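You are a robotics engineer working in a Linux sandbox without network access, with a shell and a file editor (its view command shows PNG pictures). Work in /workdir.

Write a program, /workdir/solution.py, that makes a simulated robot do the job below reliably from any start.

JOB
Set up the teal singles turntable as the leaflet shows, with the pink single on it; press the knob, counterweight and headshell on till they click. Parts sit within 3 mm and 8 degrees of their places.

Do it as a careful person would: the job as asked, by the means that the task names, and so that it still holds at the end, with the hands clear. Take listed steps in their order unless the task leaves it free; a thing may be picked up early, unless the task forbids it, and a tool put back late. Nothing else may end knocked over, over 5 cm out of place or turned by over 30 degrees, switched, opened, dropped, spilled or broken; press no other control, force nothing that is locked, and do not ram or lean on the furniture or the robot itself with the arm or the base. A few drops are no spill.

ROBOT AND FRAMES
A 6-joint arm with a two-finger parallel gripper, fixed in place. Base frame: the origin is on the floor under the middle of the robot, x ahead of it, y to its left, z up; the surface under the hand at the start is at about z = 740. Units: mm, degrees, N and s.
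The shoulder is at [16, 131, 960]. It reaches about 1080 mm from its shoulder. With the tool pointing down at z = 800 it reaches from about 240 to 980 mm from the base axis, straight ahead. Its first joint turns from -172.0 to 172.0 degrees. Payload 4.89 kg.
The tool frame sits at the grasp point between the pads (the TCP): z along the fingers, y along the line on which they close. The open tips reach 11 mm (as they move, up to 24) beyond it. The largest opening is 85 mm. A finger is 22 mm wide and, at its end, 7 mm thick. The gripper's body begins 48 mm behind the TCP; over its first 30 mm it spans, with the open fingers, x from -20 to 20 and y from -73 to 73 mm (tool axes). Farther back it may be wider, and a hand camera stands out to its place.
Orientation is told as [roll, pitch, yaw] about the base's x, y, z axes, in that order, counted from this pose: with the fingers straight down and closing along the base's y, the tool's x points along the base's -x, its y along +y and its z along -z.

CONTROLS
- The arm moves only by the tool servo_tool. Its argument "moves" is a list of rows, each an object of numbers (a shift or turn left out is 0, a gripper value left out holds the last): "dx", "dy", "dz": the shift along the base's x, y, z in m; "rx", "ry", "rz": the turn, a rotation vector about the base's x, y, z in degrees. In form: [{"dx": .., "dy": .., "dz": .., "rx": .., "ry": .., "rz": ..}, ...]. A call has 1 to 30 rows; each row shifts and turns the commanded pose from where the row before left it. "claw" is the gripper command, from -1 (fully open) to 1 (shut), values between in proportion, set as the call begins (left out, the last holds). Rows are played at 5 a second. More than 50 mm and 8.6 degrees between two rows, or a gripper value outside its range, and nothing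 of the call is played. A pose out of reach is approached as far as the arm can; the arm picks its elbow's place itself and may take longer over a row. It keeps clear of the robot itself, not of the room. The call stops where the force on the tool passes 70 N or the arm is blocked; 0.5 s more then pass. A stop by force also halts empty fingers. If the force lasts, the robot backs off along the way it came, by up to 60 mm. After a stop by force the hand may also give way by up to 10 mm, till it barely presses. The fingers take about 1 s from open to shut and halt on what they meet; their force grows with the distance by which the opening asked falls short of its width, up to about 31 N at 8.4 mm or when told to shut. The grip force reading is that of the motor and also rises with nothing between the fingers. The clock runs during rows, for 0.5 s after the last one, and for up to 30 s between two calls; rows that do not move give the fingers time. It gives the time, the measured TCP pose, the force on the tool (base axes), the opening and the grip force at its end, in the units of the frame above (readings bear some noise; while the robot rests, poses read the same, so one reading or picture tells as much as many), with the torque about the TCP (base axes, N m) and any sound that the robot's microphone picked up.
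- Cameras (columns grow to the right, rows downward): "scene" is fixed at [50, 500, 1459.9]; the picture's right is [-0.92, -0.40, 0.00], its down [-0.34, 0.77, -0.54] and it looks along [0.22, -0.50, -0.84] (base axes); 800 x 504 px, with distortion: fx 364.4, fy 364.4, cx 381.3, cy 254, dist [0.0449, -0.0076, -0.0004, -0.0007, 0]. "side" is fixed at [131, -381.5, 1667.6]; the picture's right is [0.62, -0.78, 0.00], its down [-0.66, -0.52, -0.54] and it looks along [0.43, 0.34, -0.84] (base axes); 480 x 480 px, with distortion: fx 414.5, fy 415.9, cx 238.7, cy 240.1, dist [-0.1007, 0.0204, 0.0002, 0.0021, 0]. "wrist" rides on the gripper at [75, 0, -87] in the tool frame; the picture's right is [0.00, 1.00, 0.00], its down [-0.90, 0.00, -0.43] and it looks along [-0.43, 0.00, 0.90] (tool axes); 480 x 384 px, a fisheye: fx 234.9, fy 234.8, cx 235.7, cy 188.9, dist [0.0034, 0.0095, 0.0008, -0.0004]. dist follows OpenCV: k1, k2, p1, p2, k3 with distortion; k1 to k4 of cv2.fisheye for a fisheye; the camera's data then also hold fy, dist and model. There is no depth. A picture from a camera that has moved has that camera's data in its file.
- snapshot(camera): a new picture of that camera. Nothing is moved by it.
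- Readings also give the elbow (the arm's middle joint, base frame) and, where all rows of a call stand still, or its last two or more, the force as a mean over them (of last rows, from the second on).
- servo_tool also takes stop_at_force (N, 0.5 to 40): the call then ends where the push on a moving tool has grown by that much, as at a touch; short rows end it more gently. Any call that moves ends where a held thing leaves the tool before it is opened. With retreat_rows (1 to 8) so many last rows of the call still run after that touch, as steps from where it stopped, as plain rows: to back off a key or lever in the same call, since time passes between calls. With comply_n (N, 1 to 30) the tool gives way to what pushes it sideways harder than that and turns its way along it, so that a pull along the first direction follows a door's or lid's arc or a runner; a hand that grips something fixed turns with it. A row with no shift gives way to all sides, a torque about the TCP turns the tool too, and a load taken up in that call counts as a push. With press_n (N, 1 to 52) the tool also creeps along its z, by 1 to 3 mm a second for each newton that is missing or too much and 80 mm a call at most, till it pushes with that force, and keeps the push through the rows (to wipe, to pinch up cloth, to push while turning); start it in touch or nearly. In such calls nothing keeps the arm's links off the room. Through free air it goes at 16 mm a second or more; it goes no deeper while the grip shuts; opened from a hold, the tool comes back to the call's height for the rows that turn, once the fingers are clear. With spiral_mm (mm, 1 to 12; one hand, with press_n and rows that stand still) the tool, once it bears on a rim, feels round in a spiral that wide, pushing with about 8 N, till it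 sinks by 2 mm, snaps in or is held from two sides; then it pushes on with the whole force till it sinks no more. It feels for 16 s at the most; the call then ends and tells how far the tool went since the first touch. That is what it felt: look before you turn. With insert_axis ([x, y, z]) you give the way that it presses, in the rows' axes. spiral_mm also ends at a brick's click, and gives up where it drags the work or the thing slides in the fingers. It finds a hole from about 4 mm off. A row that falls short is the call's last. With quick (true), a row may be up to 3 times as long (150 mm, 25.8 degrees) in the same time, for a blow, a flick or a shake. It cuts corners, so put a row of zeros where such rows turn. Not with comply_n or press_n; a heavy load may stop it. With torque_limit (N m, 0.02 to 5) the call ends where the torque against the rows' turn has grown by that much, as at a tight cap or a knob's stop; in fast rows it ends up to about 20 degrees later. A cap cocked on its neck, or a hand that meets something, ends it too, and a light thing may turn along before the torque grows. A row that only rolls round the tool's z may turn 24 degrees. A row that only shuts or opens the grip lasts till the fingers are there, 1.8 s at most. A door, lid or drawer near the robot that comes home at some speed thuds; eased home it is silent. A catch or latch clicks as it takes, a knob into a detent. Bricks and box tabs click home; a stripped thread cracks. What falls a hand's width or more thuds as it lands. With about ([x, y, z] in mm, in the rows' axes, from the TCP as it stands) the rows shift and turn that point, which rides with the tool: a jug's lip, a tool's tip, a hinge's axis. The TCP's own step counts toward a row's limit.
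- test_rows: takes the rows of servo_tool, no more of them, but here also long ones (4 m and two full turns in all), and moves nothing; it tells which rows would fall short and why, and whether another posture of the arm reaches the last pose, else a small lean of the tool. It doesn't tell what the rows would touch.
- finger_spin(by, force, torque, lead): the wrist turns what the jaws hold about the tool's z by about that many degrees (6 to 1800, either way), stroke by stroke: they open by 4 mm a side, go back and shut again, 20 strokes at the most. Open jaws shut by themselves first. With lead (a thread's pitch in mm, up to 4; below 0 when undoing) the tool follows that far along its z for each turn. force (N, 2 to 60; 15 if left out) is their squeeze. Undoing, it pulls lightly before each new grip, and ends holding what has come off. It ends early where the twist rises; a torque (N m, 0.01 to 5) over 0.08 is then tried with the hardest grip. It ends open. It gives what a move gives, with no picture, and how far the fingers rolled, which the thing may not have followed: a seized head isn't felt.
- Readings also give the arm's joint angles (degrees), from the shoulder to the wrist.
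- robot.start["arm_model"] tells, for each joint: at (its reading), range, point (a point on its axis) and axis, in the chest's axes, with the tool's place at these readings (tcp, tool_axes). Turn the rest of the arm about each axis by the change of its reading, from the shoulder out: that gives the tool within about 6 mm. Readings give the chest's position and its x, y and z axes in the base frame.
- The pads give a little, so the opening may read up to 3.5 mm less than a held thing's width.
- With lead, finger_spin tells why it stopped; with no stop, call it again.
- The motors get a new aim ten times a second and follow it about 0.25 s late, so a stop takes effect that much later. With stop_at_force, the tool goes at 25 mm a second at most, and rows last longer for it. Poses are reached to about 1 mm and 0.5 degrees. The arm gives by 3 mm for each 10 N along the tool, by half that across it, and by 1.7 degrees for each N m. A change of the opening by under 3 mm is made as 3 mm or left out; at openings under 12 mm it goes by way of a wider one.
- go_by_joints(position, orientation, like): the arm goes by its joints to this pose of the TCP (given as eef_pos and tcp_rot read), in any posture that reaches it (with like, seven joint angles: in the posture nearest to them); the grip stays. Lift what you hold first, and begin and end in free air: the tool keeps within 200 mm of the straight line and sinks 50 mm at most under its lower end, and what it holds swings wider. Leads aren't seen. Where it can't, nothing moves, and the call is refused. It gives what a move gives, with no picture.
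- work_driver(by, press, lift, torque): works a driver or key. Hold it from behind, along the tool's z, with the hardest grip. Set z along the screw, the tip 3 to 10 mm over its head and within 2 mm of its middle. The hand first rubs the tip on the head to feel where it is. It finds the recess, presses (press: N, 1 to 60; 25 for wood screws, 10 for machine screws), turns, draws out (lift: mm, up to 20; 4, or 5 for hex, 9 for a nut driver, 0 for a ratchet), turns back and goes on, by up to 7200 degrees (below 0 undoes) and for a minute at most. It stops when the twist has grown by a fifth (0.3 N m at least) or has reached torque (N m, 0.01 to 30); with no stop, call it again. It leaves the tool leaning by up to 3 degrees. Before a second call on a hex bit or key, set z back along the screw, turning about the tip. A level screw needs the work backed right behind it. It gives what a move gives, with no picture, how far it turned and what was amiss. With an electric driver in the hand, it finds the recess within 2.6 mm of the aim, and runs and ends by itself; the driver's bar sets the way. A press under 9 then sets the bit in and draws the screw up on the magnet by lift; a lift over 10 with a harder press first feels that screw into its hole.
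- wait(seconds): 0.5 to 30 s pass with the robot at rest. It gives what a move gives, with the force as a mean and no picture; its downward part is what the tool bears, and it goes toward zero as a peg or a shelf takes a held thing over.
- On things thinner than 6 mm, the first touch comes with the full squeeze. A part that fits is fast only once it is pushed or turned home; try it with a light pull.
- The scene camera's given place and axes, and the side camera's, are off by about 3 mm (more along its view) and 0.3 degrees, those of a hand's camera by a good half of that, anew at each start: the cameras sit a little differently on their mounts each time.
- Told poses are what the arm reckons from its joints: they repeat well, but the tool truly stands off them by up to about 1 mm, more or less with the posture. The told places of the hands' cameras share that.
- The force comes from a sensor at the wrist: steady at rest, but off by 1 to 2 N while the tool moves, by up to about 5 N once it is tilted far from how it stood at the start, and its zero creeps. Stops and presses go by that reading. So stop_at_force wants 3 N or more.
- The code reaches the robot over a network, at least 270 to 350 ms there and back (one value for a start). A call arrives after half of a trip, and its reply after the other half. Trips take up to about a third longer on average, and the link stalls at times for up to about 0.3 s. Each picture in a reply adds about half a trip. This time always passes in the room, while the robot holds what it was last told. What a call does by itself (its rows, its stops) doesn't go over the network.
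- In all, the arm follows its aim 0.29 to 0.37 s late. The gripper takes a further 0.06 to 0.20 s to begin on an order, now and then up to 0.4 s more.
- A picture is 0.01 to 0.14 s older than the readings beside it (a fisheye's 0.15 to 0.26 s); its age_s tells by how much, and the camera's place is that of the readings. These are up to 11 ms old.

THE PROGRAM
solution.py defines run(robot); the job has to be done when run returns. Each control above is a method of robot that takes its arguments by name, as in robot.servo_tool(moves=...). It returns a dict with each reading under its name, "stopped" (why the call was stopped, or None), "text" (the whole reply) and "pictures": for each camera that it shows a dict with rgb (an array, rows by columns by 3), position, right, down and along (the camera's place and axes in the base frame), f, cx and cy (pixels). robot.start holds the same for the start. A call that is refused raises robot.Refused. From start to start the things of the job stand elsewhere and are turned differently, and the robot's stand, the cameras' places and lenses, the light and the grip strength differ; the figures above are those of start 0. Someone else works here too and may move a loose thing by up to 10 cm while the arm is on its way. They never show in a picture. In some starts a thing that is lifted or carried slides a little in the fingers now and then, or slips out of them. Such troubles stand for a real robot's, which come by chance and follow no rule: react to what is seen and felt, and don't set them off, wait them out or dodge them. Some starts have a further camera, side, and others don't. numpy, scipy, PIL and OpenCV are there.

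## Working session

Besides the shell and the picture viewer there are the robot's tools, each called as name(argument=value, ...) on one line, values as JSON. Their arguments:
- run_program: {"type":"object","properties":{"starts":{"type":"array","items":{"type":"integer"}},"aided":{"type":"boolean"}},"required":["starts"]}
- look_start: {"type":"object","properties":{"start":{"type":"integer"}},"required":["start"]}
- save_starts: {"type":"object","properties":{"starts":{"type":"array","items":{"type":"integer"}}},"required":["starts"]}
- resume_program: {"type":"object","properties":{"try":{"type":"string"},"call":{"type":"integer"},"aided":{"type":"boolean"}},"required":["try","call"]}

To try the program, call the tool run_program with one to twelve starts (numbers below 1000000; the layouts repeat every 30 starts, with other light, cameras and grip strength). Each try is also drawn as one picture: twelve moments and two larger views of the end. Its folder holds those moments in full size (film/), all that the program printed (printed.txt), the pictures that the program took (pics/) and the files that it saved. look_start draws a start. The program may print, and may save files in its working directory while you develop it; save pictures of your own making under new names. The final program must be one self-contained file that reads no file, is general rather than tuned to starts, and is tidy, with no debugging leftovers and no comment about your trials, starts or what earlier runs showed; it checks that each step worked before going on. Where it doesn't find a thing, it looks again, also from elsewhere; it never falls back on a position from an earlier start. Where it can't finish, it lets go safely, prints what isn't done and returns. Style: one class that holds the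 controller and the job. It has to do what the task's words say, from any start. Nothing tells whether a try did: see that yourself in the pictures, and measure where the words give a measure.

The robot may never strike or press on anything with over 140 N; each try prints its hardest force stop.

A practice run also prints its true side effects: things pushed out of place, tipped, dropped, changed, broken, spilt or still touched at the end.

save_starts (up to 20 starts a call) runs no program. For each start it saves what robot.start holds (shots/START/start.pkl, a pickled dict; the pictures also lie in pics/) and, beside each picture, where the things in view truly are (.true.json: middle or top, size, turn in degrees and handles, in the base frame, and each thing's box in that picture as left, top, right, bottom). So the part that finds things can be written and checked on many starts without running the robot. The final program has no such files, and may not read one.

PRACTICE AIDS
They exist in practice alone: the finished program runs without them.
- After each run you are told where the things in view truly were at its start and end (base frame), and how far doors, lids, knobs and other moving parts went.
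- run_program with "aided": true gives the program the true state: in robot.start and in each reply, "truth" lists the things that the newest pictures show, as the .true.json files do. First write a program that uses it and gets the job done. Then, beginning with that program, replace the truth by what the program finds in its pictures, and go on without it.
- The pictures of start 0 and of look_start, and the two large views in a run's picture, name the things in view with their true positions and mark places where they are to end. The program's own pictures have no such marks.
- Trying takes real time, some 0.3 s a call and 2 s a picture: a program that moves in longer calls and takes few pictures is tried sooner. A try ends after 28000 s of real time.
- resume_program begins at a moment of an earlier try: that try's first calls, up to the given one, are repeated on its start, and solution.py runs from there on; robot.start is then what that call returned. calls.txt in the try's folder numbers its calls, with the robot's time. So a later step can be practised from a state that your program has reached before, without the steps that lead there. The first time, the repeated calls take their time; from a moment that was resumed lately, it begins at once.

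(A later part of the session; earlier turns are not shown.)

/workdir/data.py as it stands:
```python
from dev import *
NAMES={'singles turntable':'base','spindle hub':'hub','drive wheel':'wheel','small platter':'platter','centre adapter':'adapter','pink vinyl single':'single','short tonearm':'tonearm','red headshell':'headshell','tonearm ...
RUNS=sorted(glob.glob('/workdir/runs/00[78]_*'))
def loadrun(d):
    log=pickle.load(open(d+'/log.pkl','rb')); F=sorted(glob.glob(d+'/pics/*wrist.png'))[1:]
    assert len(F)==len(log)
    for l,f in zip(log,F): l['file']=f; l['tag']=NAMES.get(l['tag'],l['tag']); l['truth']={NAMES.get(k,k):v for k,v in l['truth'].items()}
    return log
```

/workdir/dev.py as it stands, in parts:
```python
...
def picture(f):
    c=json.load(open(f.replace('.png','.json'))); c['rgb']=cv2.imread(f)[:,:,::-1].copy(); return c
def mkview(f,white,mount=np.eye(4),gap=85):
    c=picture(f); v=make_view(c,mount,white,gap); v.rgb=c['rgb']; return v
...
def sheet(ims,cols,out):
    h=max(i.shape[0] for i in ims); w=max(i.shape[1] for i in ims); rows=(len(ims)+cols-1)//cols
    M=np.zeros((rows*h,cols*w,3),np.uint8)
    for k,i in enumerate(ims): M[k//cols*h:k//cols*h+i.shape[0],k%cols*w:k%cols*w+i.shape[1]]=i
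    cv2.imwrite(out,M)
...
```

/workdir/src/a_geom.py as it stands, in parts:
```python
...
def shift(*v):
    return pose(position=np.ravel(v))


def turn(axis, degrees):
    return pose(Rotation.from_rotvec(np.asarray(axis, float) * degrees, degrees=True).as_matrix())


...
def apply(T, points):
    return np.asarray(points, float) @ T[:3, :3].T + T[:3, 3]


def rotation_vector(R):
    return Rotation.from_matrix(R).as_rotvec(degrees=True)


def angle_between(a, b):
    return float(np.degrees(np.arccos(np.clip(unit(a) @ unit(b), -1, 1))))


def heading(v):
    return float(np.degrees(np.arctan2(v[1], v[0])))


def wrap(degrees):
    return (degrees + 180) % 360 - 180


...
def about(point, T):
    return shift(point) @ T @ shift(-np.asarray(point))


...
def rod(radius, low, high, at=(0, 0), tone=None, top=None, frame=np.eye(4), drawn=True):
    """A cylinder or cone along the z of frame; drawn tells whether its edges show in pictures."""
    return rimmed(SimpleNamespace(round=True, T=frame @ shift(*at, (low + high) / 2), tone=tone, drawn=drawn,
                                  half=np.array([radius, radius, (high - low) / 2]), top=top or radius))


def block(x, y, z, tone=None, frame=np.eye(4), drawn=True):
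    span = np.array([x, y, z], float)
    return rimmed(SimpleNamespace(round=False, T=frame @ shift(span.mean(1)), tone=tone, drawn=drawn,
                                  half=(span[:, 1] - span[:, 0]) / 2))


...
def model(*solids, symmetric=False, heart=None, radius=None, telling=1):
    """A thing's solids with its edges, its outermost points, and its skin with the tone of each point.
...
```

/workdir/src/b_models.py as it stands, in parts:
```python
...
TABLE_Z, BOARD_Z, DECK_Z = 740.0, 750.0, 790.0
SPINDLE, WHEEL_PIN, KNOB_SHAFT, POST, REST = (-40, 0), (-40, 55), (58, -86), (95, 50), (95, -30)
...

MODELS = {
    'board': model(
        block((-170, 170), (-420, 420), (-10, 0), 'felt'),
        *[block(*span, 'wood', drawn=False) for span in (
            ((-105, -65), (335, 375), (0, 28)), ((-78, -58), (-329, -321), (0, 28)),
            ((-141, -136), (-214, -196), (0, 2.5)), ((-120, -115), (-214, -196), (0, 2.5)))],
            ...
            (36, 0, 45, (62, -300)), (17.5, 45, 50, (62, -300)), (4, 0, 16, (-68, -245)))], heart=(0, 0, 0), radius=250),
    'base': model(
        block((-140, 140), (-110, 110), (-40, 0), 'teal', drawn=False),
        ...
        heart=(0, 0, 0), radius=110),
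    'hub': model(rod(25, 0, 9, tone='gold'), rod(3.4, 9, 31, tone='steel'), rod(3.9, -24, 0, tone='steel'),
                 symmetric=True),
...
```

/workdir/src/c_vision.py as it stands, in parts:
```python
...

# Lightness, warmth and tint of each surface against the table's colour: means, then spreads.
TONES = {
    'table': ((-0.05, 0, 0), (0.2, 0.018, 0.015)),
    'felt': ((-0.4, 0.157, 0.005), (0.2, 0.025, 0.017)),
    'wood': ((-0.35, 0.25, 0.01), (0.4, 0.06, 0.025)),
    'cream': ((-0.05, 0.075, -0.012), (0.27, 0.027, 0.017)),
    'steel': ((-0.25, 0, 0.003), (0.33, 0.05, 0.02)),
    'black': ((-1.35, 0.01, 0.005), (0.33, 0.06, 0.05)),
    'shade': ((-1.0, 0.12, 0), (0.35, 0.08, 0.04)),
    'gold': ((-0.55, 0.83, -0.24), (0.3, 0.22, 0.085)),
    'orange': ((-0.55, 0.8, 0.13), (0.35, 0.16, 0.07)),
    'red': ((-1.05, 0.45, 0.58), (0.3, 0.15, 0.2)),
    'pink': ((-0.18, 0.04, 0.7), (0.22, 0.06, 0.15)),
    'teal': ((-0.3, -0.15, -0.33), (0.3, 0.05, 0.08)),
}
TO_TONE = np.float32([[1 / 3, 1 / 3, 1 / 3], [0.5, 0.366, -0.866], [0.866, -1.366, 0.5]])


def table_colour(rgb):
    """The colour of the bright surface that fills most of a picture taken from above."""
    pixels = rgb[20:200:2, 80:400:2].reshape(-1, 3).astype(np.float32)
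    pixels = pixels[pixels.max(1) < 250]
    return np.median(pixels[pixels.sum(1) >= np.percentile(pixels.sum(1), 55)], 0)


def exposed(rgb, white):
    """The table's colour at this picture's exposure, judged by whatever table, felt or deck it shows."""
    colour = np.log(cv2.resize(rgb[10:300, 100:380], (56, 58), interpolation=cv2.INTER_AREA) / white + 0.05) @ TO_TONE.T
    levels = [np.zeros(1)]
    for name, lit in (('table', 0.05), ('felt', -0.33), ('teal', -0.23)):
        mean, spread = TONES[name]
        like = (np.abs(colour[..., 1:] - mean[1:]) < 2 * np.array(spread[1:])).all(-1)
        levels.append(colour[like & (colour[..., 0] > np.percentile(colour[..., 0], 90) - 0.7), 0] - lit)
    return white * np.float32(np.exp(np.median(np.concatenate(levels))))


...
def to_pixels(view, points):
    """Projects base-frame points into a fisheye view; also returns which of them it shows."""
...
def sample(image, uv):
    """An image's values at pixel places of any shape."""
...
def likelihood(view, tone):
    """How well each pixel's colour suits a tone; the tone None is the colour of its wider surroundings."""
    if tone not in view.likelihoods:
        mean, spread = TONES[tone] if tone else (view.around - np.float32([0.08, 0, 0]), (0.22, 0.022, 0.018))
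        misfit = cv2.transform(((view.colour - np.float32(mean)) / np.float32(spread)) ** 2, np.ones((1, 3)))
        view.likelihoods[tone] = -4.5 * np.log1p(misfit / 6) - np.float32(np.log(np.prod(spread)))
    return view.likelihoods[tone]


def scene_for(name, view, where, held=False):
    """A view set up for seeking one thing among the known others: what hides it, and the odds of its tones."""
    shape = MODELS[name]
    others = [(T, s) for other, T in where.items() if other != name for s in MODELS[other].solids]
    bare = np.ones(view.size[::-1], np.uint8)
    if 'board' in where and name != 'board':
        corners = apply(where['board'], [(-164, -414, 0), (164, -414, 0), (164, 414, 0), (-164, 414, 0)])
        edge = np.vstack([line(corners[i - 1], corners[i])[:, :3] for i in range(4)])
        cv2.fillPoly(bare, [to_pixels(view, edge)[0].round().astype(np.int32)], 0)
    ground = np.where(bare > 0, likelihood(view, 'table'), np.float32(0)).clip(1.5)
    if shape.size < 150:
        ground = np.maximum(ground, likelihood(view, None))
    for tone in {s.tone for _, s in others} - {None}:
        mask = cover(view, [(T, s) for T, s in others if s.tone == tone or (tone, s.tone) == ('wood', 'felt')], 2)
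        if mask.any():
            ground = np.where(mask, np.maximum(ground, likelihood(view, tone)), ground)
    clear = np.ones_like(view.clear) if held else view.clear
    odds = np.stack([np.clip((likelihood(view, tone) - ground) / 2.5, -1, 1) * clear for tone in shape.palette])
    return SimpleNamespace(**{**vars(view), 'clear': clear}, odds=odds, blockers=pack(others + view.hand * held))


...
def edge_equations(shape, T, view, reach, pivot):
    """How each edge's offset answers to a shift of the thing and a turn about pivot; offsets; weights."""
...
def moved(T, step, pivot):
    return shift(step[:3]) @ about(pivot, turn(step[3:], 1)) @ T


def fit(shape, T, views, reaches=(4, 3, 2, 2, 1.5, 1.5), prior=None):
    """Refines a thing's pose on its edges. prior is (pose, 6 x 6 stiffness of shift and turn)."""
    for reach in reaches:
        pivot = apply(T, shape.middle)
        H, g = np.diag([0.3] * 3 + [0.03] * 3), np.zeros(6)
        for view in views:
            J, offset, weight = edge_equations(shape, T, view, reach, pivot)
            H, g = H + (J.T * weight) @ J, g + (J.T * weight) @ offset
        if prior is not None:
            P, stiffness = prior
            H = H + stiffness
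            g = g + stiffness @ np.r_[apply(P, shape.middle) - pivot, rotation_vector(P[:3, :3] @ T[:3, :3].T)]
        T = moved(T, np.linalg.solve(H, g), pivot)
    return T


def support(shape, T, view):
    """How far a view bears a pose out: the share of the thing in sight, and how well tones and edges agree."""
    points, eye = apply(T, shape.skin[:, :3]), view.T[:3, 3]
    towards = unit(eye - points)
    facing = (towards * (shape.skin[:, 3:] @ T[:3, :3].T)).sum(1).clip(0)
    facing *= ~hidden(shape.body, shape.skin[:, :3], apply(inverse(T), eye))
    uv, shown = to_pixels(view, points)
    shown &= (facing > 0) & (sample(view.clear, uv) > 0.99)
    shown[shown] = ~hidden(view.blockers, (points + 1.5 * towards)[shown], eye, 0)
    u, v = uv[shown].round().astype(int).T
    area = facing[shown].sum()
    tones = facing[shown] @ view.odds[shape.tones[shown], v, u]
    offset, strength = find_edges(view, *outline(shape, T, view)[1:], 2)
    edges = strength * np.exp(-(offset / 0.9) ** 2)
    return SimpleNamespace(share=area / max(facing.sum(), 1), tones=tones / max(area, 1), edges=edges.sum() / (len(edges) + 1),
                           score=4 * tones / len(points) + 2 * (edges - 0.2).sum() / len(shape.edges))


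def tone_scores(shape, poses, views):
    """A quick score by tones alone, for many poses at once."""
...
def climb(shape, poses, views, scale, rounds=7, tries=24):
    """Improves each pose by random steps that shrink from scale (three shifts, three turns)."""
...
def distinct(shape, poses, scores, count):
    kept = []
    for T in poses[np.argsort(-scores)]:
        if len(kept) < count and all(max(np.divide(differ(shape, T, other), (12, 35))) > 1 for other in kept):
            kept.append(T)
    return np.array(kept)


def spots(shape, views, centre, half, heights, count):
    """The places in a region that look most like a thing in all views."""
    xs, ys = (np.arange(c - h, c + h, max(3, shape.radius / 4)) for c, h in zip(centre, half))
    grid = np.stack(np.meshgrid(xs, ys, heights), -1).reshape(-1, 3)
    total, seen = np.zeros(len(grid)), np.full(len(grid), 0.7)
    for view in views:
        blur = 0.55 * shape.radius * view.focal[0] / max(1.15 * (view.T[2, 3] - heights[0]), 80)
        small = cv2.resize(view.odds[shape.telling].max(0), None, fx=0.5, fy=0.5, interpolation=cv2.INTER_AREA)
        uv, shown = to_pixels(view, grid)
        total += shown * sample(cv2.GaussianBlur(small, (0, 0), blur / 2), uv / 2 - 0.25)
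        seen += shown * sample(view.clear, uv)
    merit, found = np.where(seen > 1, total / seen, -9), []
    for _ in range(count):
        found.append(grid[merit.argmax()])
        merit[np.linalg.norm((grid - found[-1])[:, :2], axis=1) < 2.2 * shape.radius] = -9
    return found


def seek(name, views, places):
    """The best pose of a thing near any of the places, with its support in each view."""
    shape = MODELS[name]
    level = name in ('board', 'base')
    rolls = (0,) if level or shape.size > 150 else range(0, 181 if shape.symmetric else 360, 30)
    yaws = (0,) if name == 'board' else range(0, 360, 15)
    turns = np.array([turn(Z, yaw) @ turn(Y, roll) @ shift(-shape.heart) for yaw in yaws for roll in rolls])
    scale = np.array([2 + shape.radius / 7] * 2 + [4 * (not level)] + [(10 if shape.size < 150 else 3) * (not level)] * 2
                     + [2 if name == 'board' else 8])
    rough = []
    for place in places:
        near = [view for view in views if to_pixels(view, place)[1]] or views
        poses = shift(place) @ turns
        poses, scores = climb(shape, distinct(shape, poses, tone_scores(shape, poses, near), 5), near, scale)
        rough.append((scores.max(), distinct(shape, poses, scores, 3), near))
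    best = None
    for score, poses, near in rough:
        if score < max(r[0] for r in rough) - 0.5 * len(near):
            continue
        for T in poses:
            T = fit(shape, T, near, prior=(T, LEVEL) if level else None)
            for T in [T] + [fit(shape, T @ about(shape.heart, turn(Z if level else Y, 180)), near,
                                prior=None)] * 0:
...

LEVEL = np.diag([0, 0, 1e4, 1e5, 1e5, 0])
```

View /workdir/v/s.png

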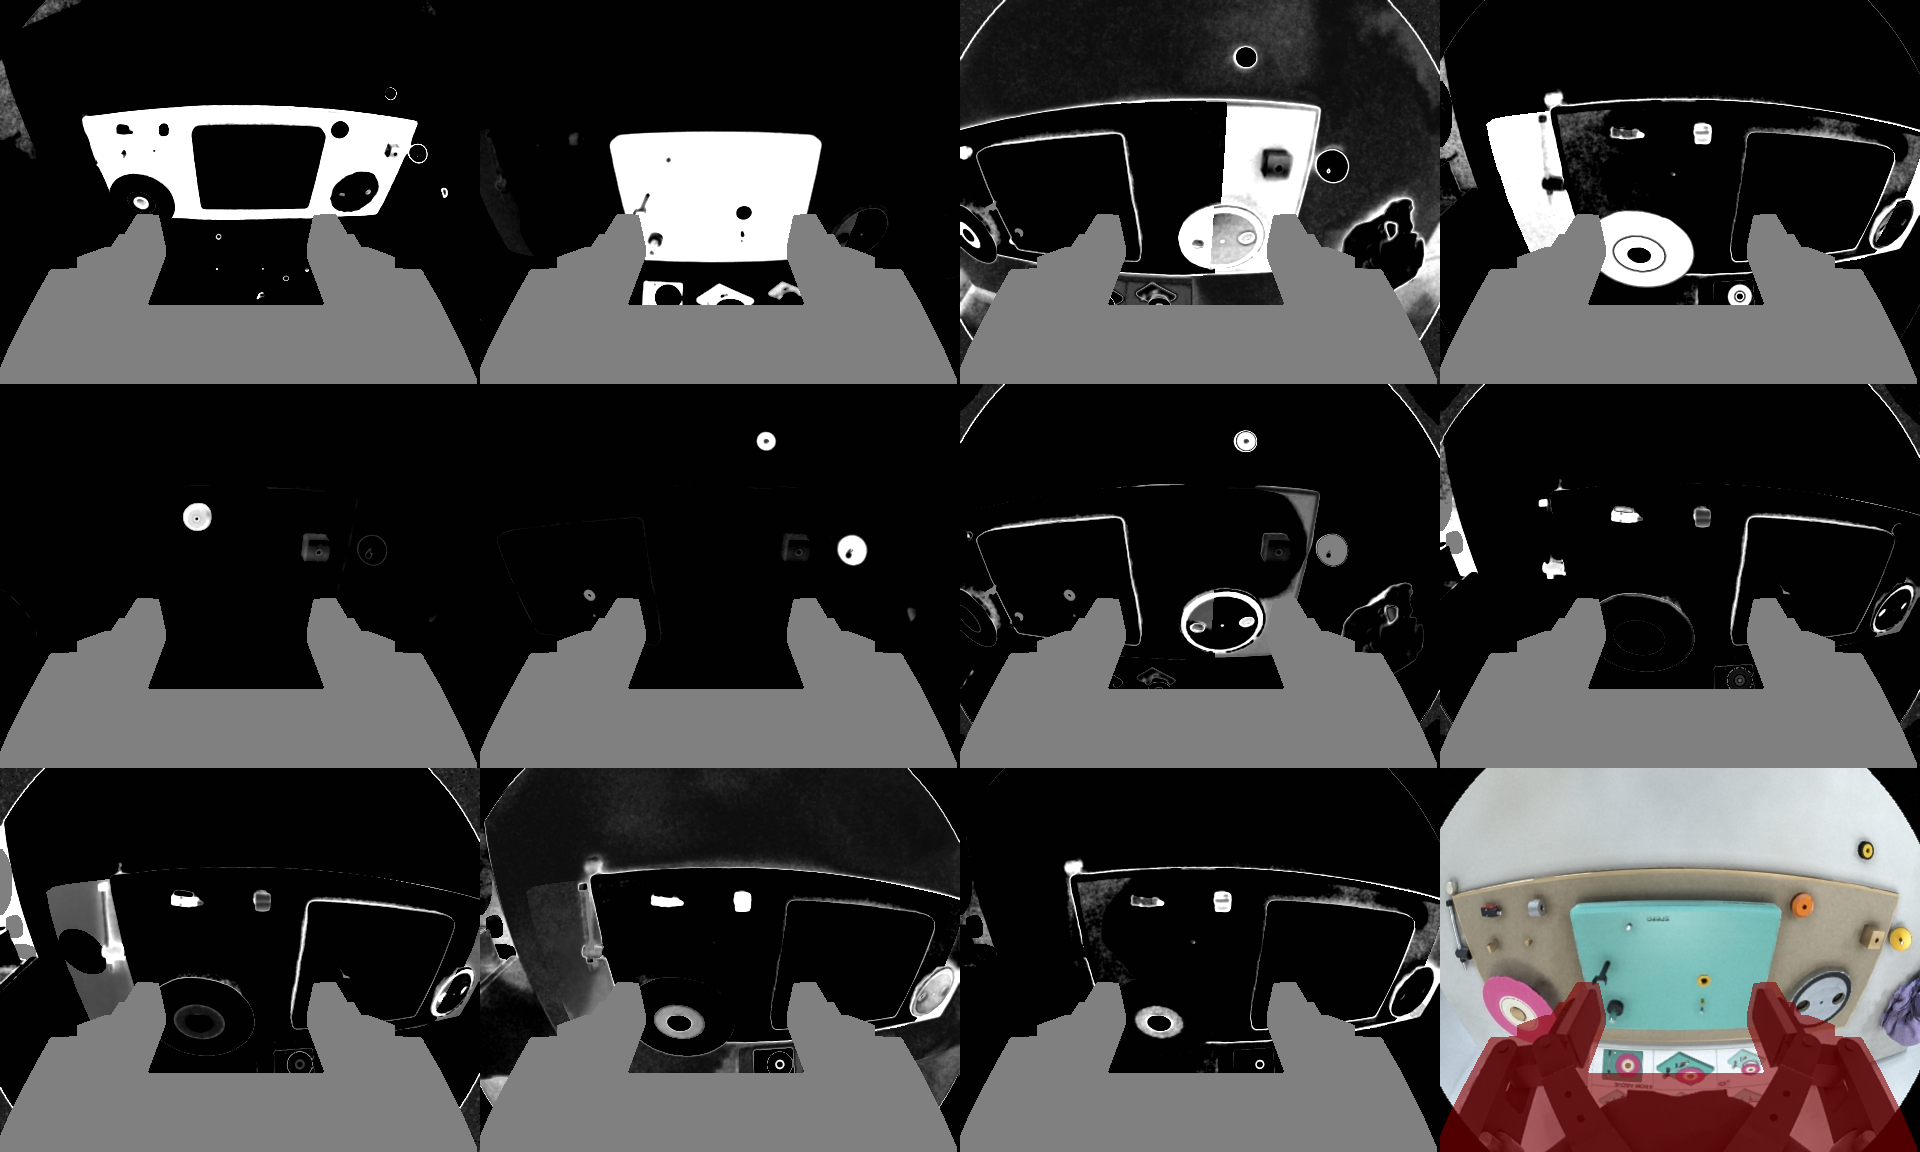

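```bash
cd /workdir; python - <<'E'
s=open('src/c_vision.py').read()
i=s.index('def spots(')
s=s[:i]+'''def spots(shape, views, centre, half, heights, count):
    """The places in a region that look most like a thing in all views."""
    xs, ys = (np.arange(c - h, c + h, max(3, shape.radius / 6)) for c, h in zip(centre, half))
    grid = np.stack(np.meshgrid(xs, ys, heights), -1).reshape(-1, 3)
    total, seen = np.zeros(len(grid)), np.full(len(grid), 1.0)
    for view in views:
        scale = min(0.5, 1.2 * max(view.T[2, 3] - heights[0], 80) / view.focal[0] * 4 / shape.radius)
        blur = 0.55 * scale * shape.radius * view.focal[0] / (1.2 * max(view.T[2, 3] - heights[0], 80))
        small = cv2.resize(view.odds[shape.telling].max(0).clip(0), None, fx=scale, fy=scale, interpolation=cv2.INTER_AREA)
        uv, shown = to_pixels(view, grid)
        blob = cv2.GaussianBlur(small, (0, 0), blur) - 0.8 * cv2.GaussianBlur(small, (0, 0), 3 * blur)
        shown = shown * sample(view.clear, uv)
        total += shown * sample(blob, (uv + 0.5) * scale - 0.5)
        seen += shown
    merit, found = total / seen, []
    for _ in range(count):
        found.append(grid[merit.argmax()])
        merit[np.linalg.norm((grid - found[-1])[:, :2], axis=1) < 2.2 * shape.radius] = -9
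    return found


def seek(name, views, places):
    """The best pose of a thing near any of the places, with its support in each view."""
    shape, level = MODELS[name], name == 'base'
    small = shape.size < 150
    rolls = range(0, 181 if shape.symmetric else 360, 30) if small else [0]
    turns = np.array([turn(Z, yaw) @ turn(Y, roll) @ shift(-shape.heart) for yaw in range(0, 360, 15) for roll in rolls])
    scale = np.array([2 + shape.radius / 8] * 2 + [0 if level else 4] + [10 if small else 0] * 2 + [8])
    rough, found = [], []
    for place in places:
        near = [view for view in views if to_pixels(view, place)[1]] or views
        poses = shift(place) @ turns
        poses, scores = climb(shape, distinct(shape, poses, tone_scores(shape, poses, near), 6), near, scale)
        rough.append((scores.max() / len(near), distinct(shape, poses, scores, 3), near))
    for score, poses, near in rough:
        if score > max(r[0] for r in rough) - 0.45:
            found += [judged(shape, fit(shape, T, near, prior=(T, LEVEL) if level else None), views) for T in poses]
    best = max(found, key=lambda f: f.score)
    for axis in [Z] if level else [X, Y][shape.symmetric:] if small else []:
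        T = best.T @ about(shape.heart, turn(axis, 180))
        found.append(judged(shape, fit(shape, T, views, prior=(T, LEVEL) if level else None), views))
    return max(found, key=lambda f: f.score)


def judged(shape, T, views):
    marks = [support(shape, T, view) for view in views]
    share = sum(m.share for m in marks) + 0.2
    return SimpleNamespace(T=T, marks=marks, score=sum(m.score for m in marks),
                           tones=sum(m.share * m.tones for m in marks) / share,
                           edges=sum(m.share * m.edges for m in marks) / share)


def find_board(view):
    """The pose of the felt board in a view from high above, or None."""
    view = scene_for('board', view, {})
    origin, cell = np.array([350, -700]), 4
    grid = np.stack(np.meshgrid(np.arange(200), np.arange(350)), -1) * cell + origin
    uv, shown = to_pixels(view, np.dstack([grid, np.full(grid.shape[:2], BOARD_Z)]))
    felt = cv2.morphologyEx(np.uint8(shown & (sample(view.odds[0], uv) > 0.3)), cv2.MORPH_OPEN, np.ones((2, 2)))
    count, labels, stats, _ = cv2.connectedComponentsWithStats(felt)
    pieces = [k for k in 1 + np.argsort(-stats[1:, cv2.CC_STAT_AREA])[:3]]
    for chosen in (pieces[:1], pieces[:2], pieces[::2], pieces) if pieces else ():
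        centre, sides, angle = cv2.minAreaRect(np.argwhere(np.isin(labels, chosen))[:, ::-1].astype(np.float32))
        if np.abs(np.sort(sides) * cell - (340, 840)).max() < 30:
            T = shift(*(np.array(centre) * cell + origin), BOARD_Z) @ turn(Z, (angle + 45) % 90 - 45)
            return fit(MODELS['board'], T, [view], prior=(T, LEVEL))
    return None
'''
s=s.replace("TO_TONE =","LEVEL = np.diag([0, 0, 1e4, 1e5, 1e5, 0])\nTO_TONE =")
s=s.replace("4 * tones / len(points) + 2 * (edges - 0.2).sum() / len(shape.edges)","4 * tones / len(points) + 3 * (edges - 0.25).sum() / len(shape.edges)")
open('src/c_vision.py','w').write(s)
E
cat > t6.py <<'E'
from data import *
from multiprocessing import Pool
def one(k):
  log=loadrun(RUNS[k]); tr=log[-1]['truth']; out=[]
  white=table_colour(picture(log[0]['file'])['rgb'])
  V=[mkview(l['file'],white) for l in log[:6]]
  W={'board':find_board(V[0])}; T0=time.time()
  o=f"{RUNS[k][-7:]} board {W['board'][:2,3]-tr['beige felt board']['centre'][:2]} {heading(W['board'][:3,0]):.1f}"
  for n in ('base','platter','single','adapter','hub','wheel','headshell','tonearm','weight','knob'):
    S=[scene_for(n,v,W) for v in V[1:]]; sh=MODELS[n]
    P=spots(sh,S,W['board'][:2,3]+(-60,0),(290,590),[790] if n=='base' else [748,758,770,783,797],1 if sh.size>150 else 4)
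    b=seek(n,S,P); W[n]=b.T; t=log[5]['truth'].get(n) or tr[n]
    e=np.linalg.norm(apply(b.T,sh.middle)-t['centre']); tl=angle_between(b.T[:3,2],Z)-(t['tilt'] if n!='headshell' else 0)
    if n in('wheel','weight'): tl=min(tl,180-2*t['tilt']-tl,key=abs)
    o+=f" |{n[:3]} {e:.0f}"+(f" T{tl:.0f}" if abs(tl)>6 else '')+(f" Y{wrap(heading(b.T[:3,0])-t['yaw']):.0f}" if n in('base','tonearm') and abs(wrap(heading(b.T[:3,0])-t['yaw']))>3 else '')+f" {b.tones*10:.0f}/{b.edges*10:.0f}"
  pickle.dump(W,open(RUNS[k]+'/W.pkl','wb'))
  return o+f" {time.time()-T0:.0f}s"
if __name__=='__main__':
  for o in Pool(2).imap(one,[int(a) for a in sys.argv[1:]] or range(len(RUNS))): print(o)
E
OMP_NUM_THREADS=1 OPENBLAS_NUM_THREADS=1 python t6.py
```

```text
_start1 board [ 1.7  -1.21] 0.4 |bas 3 Y3 7/3 |pla 11 6/2 |sin 2 8/7 |ada 6 T116 8/4 |hub 2 3/4 |whe 2 3/6 |hea 2 5/4 |ton 6 T-7 Y4 7/3 |wei 4 T-14 2/2 |kno 6 T57 5/2 7smultiprocessing.pool.RemoteTraceback: 
"""
Traceback (most recent call last):
  File "/workdir/t6.py", line 8, in one
    o=f"{RUNS[k][-7:]} board {W['board'][:2,3]-tr['beige felt board']['centre'][:2]} {heading(W['board'][:3,0]):.1f}"
                              ~~~~~~~~~~^^^^^^
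TypeError: 'NoneType' object is not subscriptable
"""

The above exception was the direct cause of the following exception:

Traceback (most recent call last):
  File "/workdir/t6.py", line 19, in <module>
    for o in Pool(2).imap(one,[int(a) for a in sys.argv[1:]] or range(len(RUNS))): print(o)
             ~~~~~~~~~~~~^^^^^^^^^^^^^^^^^^^^^^^^^^^^^^^^^^^^^^^^^^^^^^^^^^^^^^^^
TypeError: 'NoneType' object is not subscriptable
```

```bash
cd /workdir; python - <<'E'
from data import *
ims=[]
for d in RUNS:
  log=loadrun(d); white=table_colour(picture(log[0]['file'])['rgb']); v=mkview(log[0]['file'],white); s=scene_for('board',v,{})
  b=find_board(v); print(d[-7:],white,None if b is None else b[:2,3]-log[-1]['truth']['beige felt board']['centre'][:2])
  ims.append(np.vstack([v.rgb[60:260:2,::2,::-1],cv2.cvtColor((s.odds[0]*127+128).astype(np.uint8)[60:260:2,::2],cv2.COLOR_GRAY2BGR)]))
sheet(ims,6,'v/s.png')
E
```

```text
_start1 [199. 200. 191.] [ 1.7  -1.21]
start12 [168. 196. 186.] None
start15 [211. 217. 217.] [-2.73 -1.06]
start24 [194. 186. 174.] [ 3.37 -4.54]
_start6 [186. 175. 166.] [-3.21  1.23]
_start8 [188. 206. 201.] [ 6.57 -2.59]
start32 [226. 228. 229.] [ 1.9  -1.18]
start35 [168. 185. 181.] [-1.05  1.26]
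start40 [195. 195. 189.] [ 0.89 -5.89]
start41 [152. 163. 156.] [-0.05  2.31]
start46 [168. 178. 165.] [-1.61 -5.73]
start49 [219. 225. 222.] [-7.09  3.33]
start52 [166. 191. 188.] [ 0.11 -5.96]
start55 [208. 223. 217.] [ 2.19 -3.25]
start57 [157. 174. 167.] None
start59 [174. 179. 173.] [ 0.54 -2.16]
```

View /workdir/v/s.png

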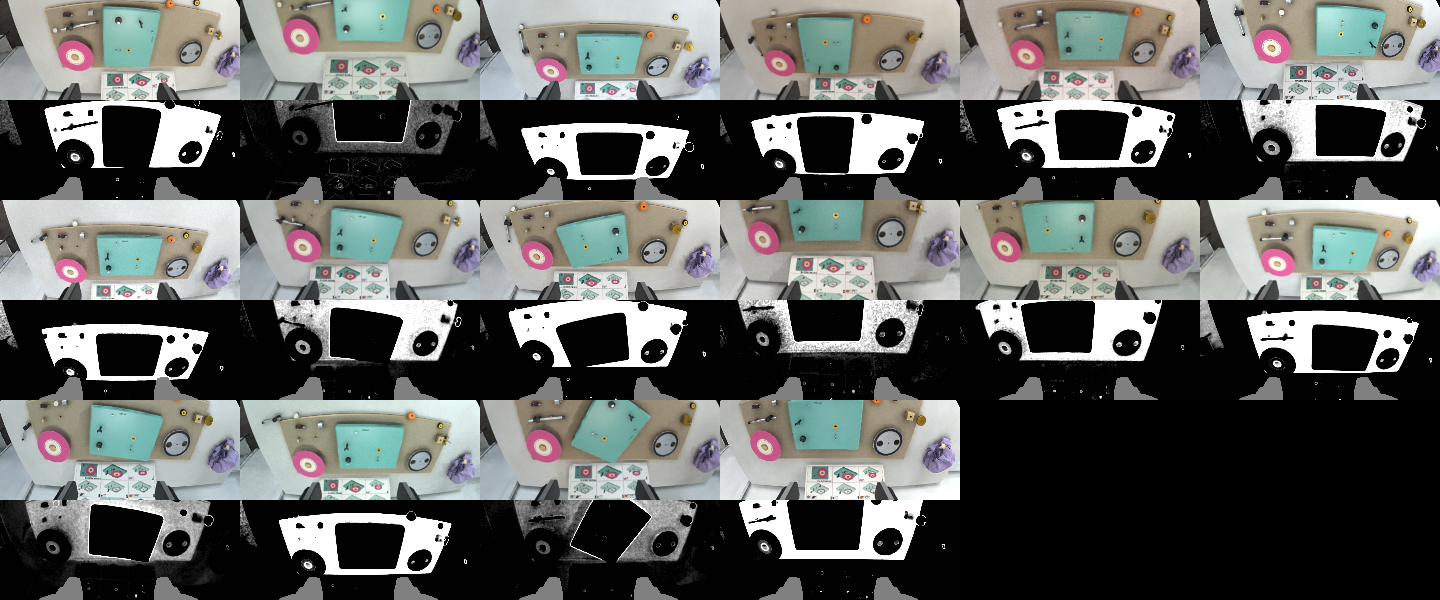

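```bash
cd /workdir; python - <<'E'
s=open('src/c_vision.py').read()
i=s.index('def table_colour('); j=s.index('def exposed')
s=s[:i]+'''def table_colour(rgb):
    """The colour of the bright, plain surface that fills most of a picture taken from high above."""
    pixels = cv2.resize(rgb[10:220, 30:450], None, fx=0.25, fy=0.25, interpolation=cv2.INTER_AREA).reshape(-1, 3) + 1.0
    pixels = pixels[(pixels.max(1) < 252) & (pixels.max(1) < 1.3 * pixels.min(1))]
    return np.median(pixels[pixels.sum(1) >= np.percentile(pixels.sum(1), 60)], 0).astype(np.float32)


def felt_cast(view, board):
    """The factor on each colour by which the felt in a view differs from its known tone."""
    shape = MODELS['board']
    uv, shown = to_pixels(view, apply(board, shape.skin[shape.skin[:, 5] > 0.5, :3]))
    miss = sample(view.colour, uv[shown]) - TONES['felt'][0]
    miss = np.median(miss[(np.abs(miss) < (0.4, 0.07, 0.07)).all(1)], 0) * (0, 1.1, 1.1)
    return np.exp(np.linalg.solve(TO_TONE, miss)).astype(np.float32)


'''+s[j:]
open('src/c_vision.py','w').write(s)
s=open('t6.py').read()
s=s.replace("""  V=[mkview(l['file'],white) for l in log[:6]]
  W={'board':find_board(V[0])}; T0=time.time()
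""","""  v=mkview(log[0]['file'],white); W={'board':find_board(v)}; T0=time.time(); c=felt_cast(v,W['board']); white=white*c
  V=[mkview(l['file'],white) for l in log[:6]]
""").replace("{heading(W['board'][:3,0]):.1f}","{np.log(c)*100//1}").replace("pickle.dump(W,","pickle.dump((W,white),")
open('t6.py','w').write(s)
E
export OMP_NUM_THREADS=1 OPENBLAS_NUM_THREADS=1; python t6.py
```

```text
_start1 board [ 1.7  -1.17] [-1.  0.  0.] |bas 3 Y3 7/3 |pla 13 5/3 |sin 2 8/7 |ada 6 T116 8/4 |hub 2 3/4 |whe 2 2/6 |hea 2 5/4 |ton 6 T-7 Y4 7/3 |wei 4 T27 2/2 |kno 3 T10 3/5 6s
start12 board [-2.43 -1.12] [ 0.  0. -1.] |bas 10 Y9 7/1 |pla 19 5/3 |sin 2 8/7 |ada 3 T176 8/5 |hub 3 3/4 |whe 2 1/5 |hea 2 T11 4/3 |ton 7 8/4 |wei 7 T-30 1/2 |kno 9 T38 5/3 7s
start15 board [-2.64 -0.19] [-1.  0.  0.] |bas 2 8/5 |pla 13 6/3 |sin 2 8/7 |ada 5 T177 8/5 |hub 3 T-90 6/5 |whe 2 3/6 |hea 1 5/4 |ton 9 T-86 Y-86 3/1 |wei 259 T-58 3/2 |kno 2 T94 7/3 6s
start24 board [ 3.43 -4.55] [-1.  0.  0.] |bas 0 Y3 8/2 |pla 6 7/4 |sin 3 8/7 |ada 8 T178 9/5 |hub 4 7/5 |whe 736 T37 6/3 |hea 164 T26 3/2 |ton 6 T-11 Y9 -1/2 |wei 2 T9 3/3 |kno 7 5/4 6s
_start6 board [-3.2   0.93] [ 0. -1. -1.] |bas 2 8/4 |pla 7 7/3 |sin 2 8/7 |ada 4 T178 8/5 |hub 5 T8 3/3 |whe 686 T66 6/3 |hea 110 T30 6/2 |ton 27 Y-179 -1/2 |wei 3 T-10 2/3 |kno 3 T76 5/2 6s
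_start8 board [ 6.58 -2.58] [-1.  0.  0.] |bas 4 8/3 |pla 31 4/2 |sin 3 8/7 |ada 3 T179 8/5 |hub 4 T179 4/4 |whe 3 1/6 |hea 3 5/4 |ton 12 T-85 Y94 3/2 |wei 6 3/2 |kno 7 T60 4/2 6s
start32 board [ 1.9  -1.19] [-1. -1.  1.] |bas 10 Y7 7/1 |pla 14 6/3 |sin 1 8/7 |ada 4 T178 7/5 |hub 2 6/5 |whe 1 2/6 |hea 1 T7 5/4 |ton 11 T-17 Y-11 2/2 |wei 3 T-9 2/2 |kno 2 T81 7/3 6s
start35 board [-1.06  0.8 ] [-1.  0.  0.] |bas 2 8/3 |pla 10 6/2 |sin 2 8/7 |ada 6 T133 8/5 |hub 2 3/4 |whe 2 1/5 |hea 2 4/4 |ton 5 7/3 |wei 2 2/3 |kno 6 T57 5/3 6s
start40 board [ 1.15 -5.49] [-1.  0.  0.] |bas 3 8/4 |pla 9 6/2 |sin 4 8/7 |ada 9 T176 8/6 |hub 5 6/5 |whe 5 2/6 |hea 3 6/4 |ton 19 T-89 Y87 4/2 |wei 3 T29 3/2 |kno 3 T65 1/3 6s
start41 board [-0.01  2.29] [ 0.  0. -1.] |bas 1 8/3 |pla 9 6/2 |sin 2 8/7 |ada 7 T177 8/6 |hub 3 2/4 |whe 662 T66 6/3 |hea 60 T24 5/2 |ton 15 T-8 Y4 6/4 |wei 2 2/3 |kno 2 5/5 6s
start46 board [-1.69 -5.63] [ 0. -1. -1.] |bas 9 Y8 7/2 |pla 15 6/3 |sin 5 8/7 |ada 7 T172 8/5 |hub 4 5/5 |whe 699 T66 6/3 |hea 68 T22 5/2 |ton 29 T-79 Y89 -2/2 |wei 234 T-33 2/2 |kno 6 T117 4/1 5s
start49 board [-7.03  3.36] [-2. -1.  1.] |bas 15 Y9 6/1 |pla 6 7/4 |sin 5 8/7 |ada 5 T174 8/5 |hub 5 6/5 |whe 5 1/5 |hea 6 4/4 |ton 7 7/4 |wei 11 T13 2/2 |kno 6 T49 7/2 6s
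start52 board [ 7.16 -6.02] [-1. -1.  0.] |bas 6 7/3 |pla 4 8/5 |sin 4 8/7 |ada 6 T177 8/6 |hub 4 T179 5/5 |whe 4 1/6 |hea 4 5/4 |ton 8 T-6 Y-5 3/3 |wei 2 T8 2/3 |kno 7 T58 6/4 6s
start55 board [ 2.24 -3.37] [-1.  0. -1.] |bas 5 Y4 7/3 |pla 16 5/3 |sin 2 8/7 |ada 8 T122 7/5 |hub 4 T84 2/4 |whe 3 -0/5 |hea 2 5/4 |ton 5 T-9 3/3 |wei 2 T7 3/2 |kno 604 T106 -2/3 7smultiprocessing.pool.RemoteTraceback: 
"""
Traceback (most recent call last):
  File "/workdir/t6.py", line 6, in one
    v=mkview(log[0]['file'],white); W={'board':find_board(v)}; T0=time.time(); c=felt_cast(v,W['board']); white=white*c
                                                                                 ~~~~~~~~~^^^^^^^^^^^^^^
  File "built", line 376, in felt_cast
  File "built", line 42, in apply
TypeError: 'NoneType' object is not subscriptable
"""

The above exception was the direct cause of the following exception:

Traceback (most recent call last):
  File "/workdir/t6.py", line 19, in <module>
    for o in Pool(2).imap(one,[int(a) for a in sys.argv[1:]] or range(len(RUNS))): print(o)
             ~~~~~~~~~~~~^^^^^^^^^^^^^^^^^^^^^^^^^^^^^^^^^^^^^^^^^^^^^^^^^^^^^^^^
TypeError: 'NoneType' object is not subscriptable
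```

```bash
cd /workdir; python - <<'E'
s=open('src/c_vision.py').read()
i=s.index('# Lightness, warmth'); j=s.index('LEVEL =')
s=s[:i]+'''# Lightness, warmth and tint of each surface against the table's colour: means, then spreads.
TONES = {
    'table': ((0.03, 0, 0), (0.16, 0.018, 0.015)),
    'felt': ((-0.33, 0.157, 0.005), (0.16, 0.025, 0.017)),
    'wood': ((-0.2, 0.25, 0.01), (0.27, 0.06, 0.025)),
    'cream': ((0.05, 0.075, -0.012), (0.18, 0.027, 0.017)),
    'steel': ((-0.1, 0, 0.003), (0.22, 0.05, 0.02)),
    'black': ((-1.2, 0.005, 0.005), (0.25, 0.05, 0.04)),
    'shade': ((-0.85, 0.12, 0), (0.25, 0.08, 0.04)),
    'gold': ((-0.45, 0.83, -0.24), (0.22, 0.2, 0.08)),
    'orange': ((-0.45, 0.8, 0.13), (0.2, 0.15, 0.07)),
    'red': ((-0.95, 0.45, 0.58), (0.2, 0.15, 0.2)),
    'pink': ((-0.13, 0.04, 0.7), (0.16, 0.06, 0.15)),
    'teal': ((-0.22, -0.15, -0.33), (0.18, 0.05, 0.08)),
}
'''+s[j:]
s=s.replace('''(view.around - np.float32([0.08, 0, 0]), (0.22, 0.022, 0.018))
        misfit = cv2.transform(((view.colour - np.float32(mean)) / np.float32(spread)) ** 2, np.ones((1, 3)))
''','''(view.around, (0.16, 0.022, 0.018))
        miss = (view.colour - np.float32(mean)) / np.float32(spread)
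        miss[..., 0] = np.maximum(miss[..., 0], -0.45 * miss[..., 0])
        misfit = cv2.transform(miss ** 2, np.ones((1, 3)))
''')
s=s.replace('''    odds = np.stack([np.clip((likelihood(view, tone) - ground) / 2.5, -1, 1) * clear for tone in shape.palette])
''','''    own = np.stack([likelihood(view, tone) for tone in shape.palette])
    odds = np.clip(np.minimum((own - ground) / 2.5, 1) - (own.max(0) - own) / 3, -1, 1) * clear
''').replace(".clip(1.5)",".clip(2)")
i=s.index('def find_board(')
s=s[:i]+'''def find_board(view):
    """The pose of the felt board in a view from high above, with its support."""
    view = scene_for('board', view, {})
    felt = view.odds[0].clip(0) - (likelihood(view, 'table') > 6) * view.clear
    cell, best = 5, (-np.inf, None)
    grid = np.stack(np.meshgrid(np.arange(-90, 91), np.arange(-160, 161), [0]), -1)[:, :, 0] * cell
    for yaw in range(-20, 21, 4):
        frame = shift(760, 0, BOARD_Z) @ turn(Z, yaw)
        uv, shown = to_pixels(view, apply(frame, grid))
        merit = cv2.blur(sample(felt, uv) * shown, (340 // cell + 1, 840 // cell + 1), borderType=cv2.BORDER_CONSTANT)
        best = max(best, (merit.max(), frame @ shift(grid.reshape(-1, 3)[merit.argmax()])), key=lambda b: b[0])
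    return judged(MODELS['board'], fit(MODELS['board'], best[1], [view], WIDE, (best[1], LEVEL)), [view])


def calibrate(things, mount):
    """The hand camera's mount that best suits several level things, each (shape, pose, views), and their poses."""
    poses, n = [T for _, T, _ in things], 6 * len(things)
    firmness = np.diag([0.3] * 3 + [3] * 3)
    for reach in (5, 4, 3, 2, 2, 1.5, 1.5):
        H, g = np.eye(n + 6) * 0.01, np.zeros(n + 6)
        H[n:, n:] += firmness
        g[n:] = -firmness @ np.r_[mount[:3, 3], rotation_vector(mount[:3, :3])]
        for k, (shape, start, views) in enumerate(things):
            pivot, own = apply(poses[k], shape.middle), np.arange(6 * k, 6 * k + 6)
            H[np.ix_(own, own)] += np.diag([0, 0, 10, 1e4, 1e4, 0])
            g[own[2]] += 10 * (start[2, 3] - poses[k][2, 3])
            for view in views:
                view.T = view.told @ mount
                J, offset, weight = edge_equations(shape, poses[k], view, reach, pivot)
                lever = np.radians(np.cross(pivot - view.T[:3, 3], J[:, :3]))
                J = np.c_[J, -J[:, :3] @ view.T[:3, :3], -(J[:, 3:] + lever) @ view.T[:3, :3]]
                both = np.r_[own, n:n + 6]
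                H[np.ix_(both, both)] += (J.T * weight) @ J
                g[both] += (J.T * weight) @ offset
        steps = np.linalg.solve(H, g).reshape(-1, 6)
        poses = [moved(T, step, apply(T, thing[0].middle)) for T, step, thing in zip(poses, steps, things)]
        mount = mount @ moved(np.eye(4), steps[-1], np.zeros(3))
    return mount, poses
'''
s=s.replace("LEVEL =","WIDE, NARROW = (10, 8, 6, 4, 3, 2, 2, 1.5), (4, 3, 2, 2, 1.5, 1.5)\nLEVEL =").replace("reaches=(4, 3, 2, 2, 1.5, 1.5)","reaches=NARROW")
s=s.replace("fit(shape, T, near, prior=(T, LEVEL) if level else None)","fit(shape, T, near, NARROW if small else WIDE, (T, LEVEL) if level else None)")
open('src/c_vision.py','w').write(s)
s=open('src/b_models.py').read()
i=s.index("    'base': model("); j=s.index("    'hub': model(")
s=s[:i]+"    'base': model(block((-140, 140), (-110, 110), (-40, 0), 'teal'), *FITTINGS, heart=(0, 0, 0), radius=110),\n"+s[j:]
s=s.replace("MODELS = {","""FITTINGS = [rod(10, 0, 1, SPINDLE, 'gold'), rod(4, 0, 1.05, SPINDLE, 'black'), rod(2.25, 0, 9, (-40, 36.5), 'gold'),
            rod(2.9, 0, 9, WHEEL_PIN), rod(3, 0, 10, KNOB_SHAFT),
            rod(13, 0, 10, POST, 'black'), rod(5, 10, 34, POST), rod(3.8, 0, 33, REST, 'black'),
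            *[block(x, (-33, -27), z, 'black', drawn=False)
              for x, z in (((86, 104), (33, 37)), ((84, 89), (37, 48)), ((101, 106), (37, 48)))]]

MODELS = {
    'deck': model(*FITTINGS),""")
open('src/b_models.py','w').write(s)
s=open('t6.py').read()
s=s.replace("find_board(v)}","find_board(v).T}")
s=s.replace("""    e=np.linalg""","""    if n=='platter':
      W['single'][2,3]=795;W['platter'][2,3]=750
      ns=['board','base','single','platter']; mount,ps=calibrate([(MODELS[m],shift(W[m][:3,3])@turn(Z,heading(W[m][:3,0])),[scene_for(m,v,W) for v in V]) for m in ns],np.eye(4)); W.update(zip(ns,ps))
      for v in V: v.T=v.told@mount
      o+=f" M{mount[:3,3].round(1)}{rotation_vector(mount[:3,:3]).round(1)}"
    e=np.linalg""").replace("'platter','single','adapter'","'single','platter','adapter'").replace("(W,white)","(W,white,mount)").replace(" {np.log(c)*100//1}","").replace("tr['beige felt board']['centre'][:2]}","tr['beige felt board']['centre'][:2]!s:13}")
open('t6.py','w').write(s)
E
export OMP_NUM_THREADS=1 OPENBLAS_NUM_THREADS=1; python t6.py 2>&1 | cut -c1-260
```

```text
_start1 board [ 1.58 -1.2 ] |bas 2 8/2 |sin 2 8/7 M[-0.1 -0.5 -0.2][-0.  -0.   0.2] |pla 1 6/5 |ada 5 T114 8/5 |hub 1 3/5 |whe 2 2/7 |hea 1 3/4 |ton 6 7/4 |wei 6 T32 1/2 |kno 6 T57 5/2 7s
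start12 board [-2.43 -1.14] |bas 1 8/3 |sin 2 8/7 M[-0.   0.2  2.4][-0.3 -0.1 -0.1] |pla 2 5/2 |ada 5 T177 8/5 |hub 3 3/4 |whe 2 -0/5 |hea 2 T13 2/3 |ton 7 7/4 |wei 6 T-30 1/2 |kno 10 T38 5/3 7s
start15 board [-3.52 -2.3 ] |bas 2 8/3 |sin 2 8/7 M[-0.   0.8 -0. ][-0.3 -0.   0.2] |pla 3 6/5 |ada 4 T179 8/6 |hub 1 T-90 5/6 |whe 1 3/7 |hea 0 3/4 |ton 6 T-86 Y-88 0/1 |wei 257 T-31 3/3 |kno 2 T7 7/5 7s
start24 board [-1.22 -6.47] |bas 2 8/3 |sin 3 8/7 M[-0.   2.3 -1.7][-0.   0.   0.1] |pla 4 6/5 |ada 4 T179 9/5 |hub 3 6/5 |whe 736 T33 5/3 |hea 155 T31 3/2 |ton 178 T7 Y-21 0/1 |wei 101 1/4 |kno 4 5/4 6s
_start6 board [-3.27 -1.16] |bas 2 8/3 |sin 2 8/7 M[-0.   1.8  0.3][-0.1  0.  -0. ] |pla 1 5/2 |ada 3 T178 8/5 |hub 2 2/3 |whe 685 T73 5/3 |hea 110 T29 3/1 |ton 34 T10 Y-179 -1/2 |wei 2 2/3 |kno 1 5/4 8s
_start8 board [ 3.93 -3.18] |bas 3 8/3 |sin 3 8/7 M[-0.  -1.4 -1.5][ 0.7 -0.1  0.2] |pla 3 7/4 |ada 4 T179 8/6 |hub 5 T178 4/5 |whe 4 0/7 |hea 5 4/4 |ton 17 T-81 Y89 2/3 |wei 7 T-29 3/2 |kno 7 T119 4/3 7s
start32 board [ 1.87 -1.31] |bas 2 8/3 |sin 1 8/7 M[0.  0.4 0.4][ 0.1  0.1 -0.2] |pla 2 6/5 |ada 5 T180 7/5 |hub 2 6/5 |whe 2 1/6 |hea 2 4/4 |ton 5 T-7 2/3 |wei 4 T-24 2/2 |kno 2 T81 7/3 7s
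start35 board [-1.03 -0.35] |bas 2 8/3 |sin 2 8/7 M[ 0.   2.2 -0.2][-0.2 -0.1  0. ] |pla 3 6/5 |ada 7 T143 7/5 |hub 2 2/4 |whe 674 T67 5/3 |hea 103 T26 1/2 |ton 20 Y178 0/2 |wei 7 T-33 3/2 |kno 5 T30 4/3 8s
start40 board [ 1.23 -6.84] |bas 3 8/3 |sin 4 8/7 M[-0.   1.1 -1.9][-0.2  0.1  0.1] |pla 3 7/6 |ada 6 T174 8/6 |hub 4 6/5 |whe 4 0/7 |hea 3 4/4 |ton 13 T-73 Y90 2/3 |wei 3 2/4 |kno 2 T-12 1/3 7s
start41 board [-0.13 -1.81] |bas 1 8/3 |sin 2 8/7 M[-0.   2.2 -1.2][ 0. -0.  0.] |pla 1 6/4 |ada 4 T177 8/5 |hub 2 2/4 |whe 663 T67 6/3 |hea 56 T28 3/2 |ton 6 4/4 |wei 7 T31 3/2 |kno 1 T7 5/5 8s
start46 board [-1.69 -5.6 ] |bas 5 7/2 |sin 5 8/7 M[-0.   2.2 -1.3][-0.2  0.  -0.2] |pla 4 6/4 |ada 5 T174 8/5 |hub 3 5/5 |whe 699 T72 5/3 |hea 73 T20 4/2 |ton 19 T-89 Y-90 1/3 |wei 237 T-31 2/2 |kno 6 T52 5/2 7s
start49 board [-7.15  3.36] |bas 4 7/3 |sin 5 8/7 M[0.  1.1 3.1][-0.4 -0.3 -0. ] |pla 6 5/4 |ada 4 T177 8/5 |hub 1 6/5 |whe 1 0/5 |hea 1 3/4 |ton 4 6/4 |wei 6 T-30 2/2 |kno 4 T56 9/2 7s
start52 board [ 0.07 -6.2 ] |bas 4 8/4 |sin 4 8/7 M[-0.   1.   0.3][0.  0.2 0. ] |pla 4 6/6 |ada 5 T179 8/6 |hub 3 5/5 |whe 3 -1/6 |hea 3 3/4 |ton 4 3/4 |wei 5 T11 4/2 |kno 3 T81 7/3 8s
start55 board [ 2.26 -3.73] |bas 3 8/3 |sin 2 8/7 M[-0.   1.1 -0.4][0.  0.2 0.1] |pla 3 6/4 |ada 8 T120 7/5 |hub 4 2/4 |whe 647 T67 6/3 |hea 130 T16 1/2 |ton 192 T12 Y-63 1/1 |wei 3 1/3 |kno 609 T104 -4/4 8s
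start57 board [ 0.11 -1.24] |bas 2 8/3 |sin 3 8/6 M[ 0.   1.5 -1.7][-0.1 -0.  -0.2] |pla 1 6/4 |ada 7 T137 7/5 |hub 1 6/5 |whe 694 T75 6/2 |hea 74 T28 5/1 |ton 7 5/4 |wei 4 T-30 4/2 |kno 3 T97 3/3 8s
start59 board [ 0.53 -2.61] |bas 2 8/4 |sin 2 8/7 M[-0.   1.6 -0.6][-0.1 -0.1 -0. ] |pla 2 6/5 |ada 5 T180 8/6 |hub 3 6/5 |whe 584 T70 6/3 |hea 99 T24 3/2 |ton 4 4/5 |wei 122 3/5 |kno 4 8/5 8s
```

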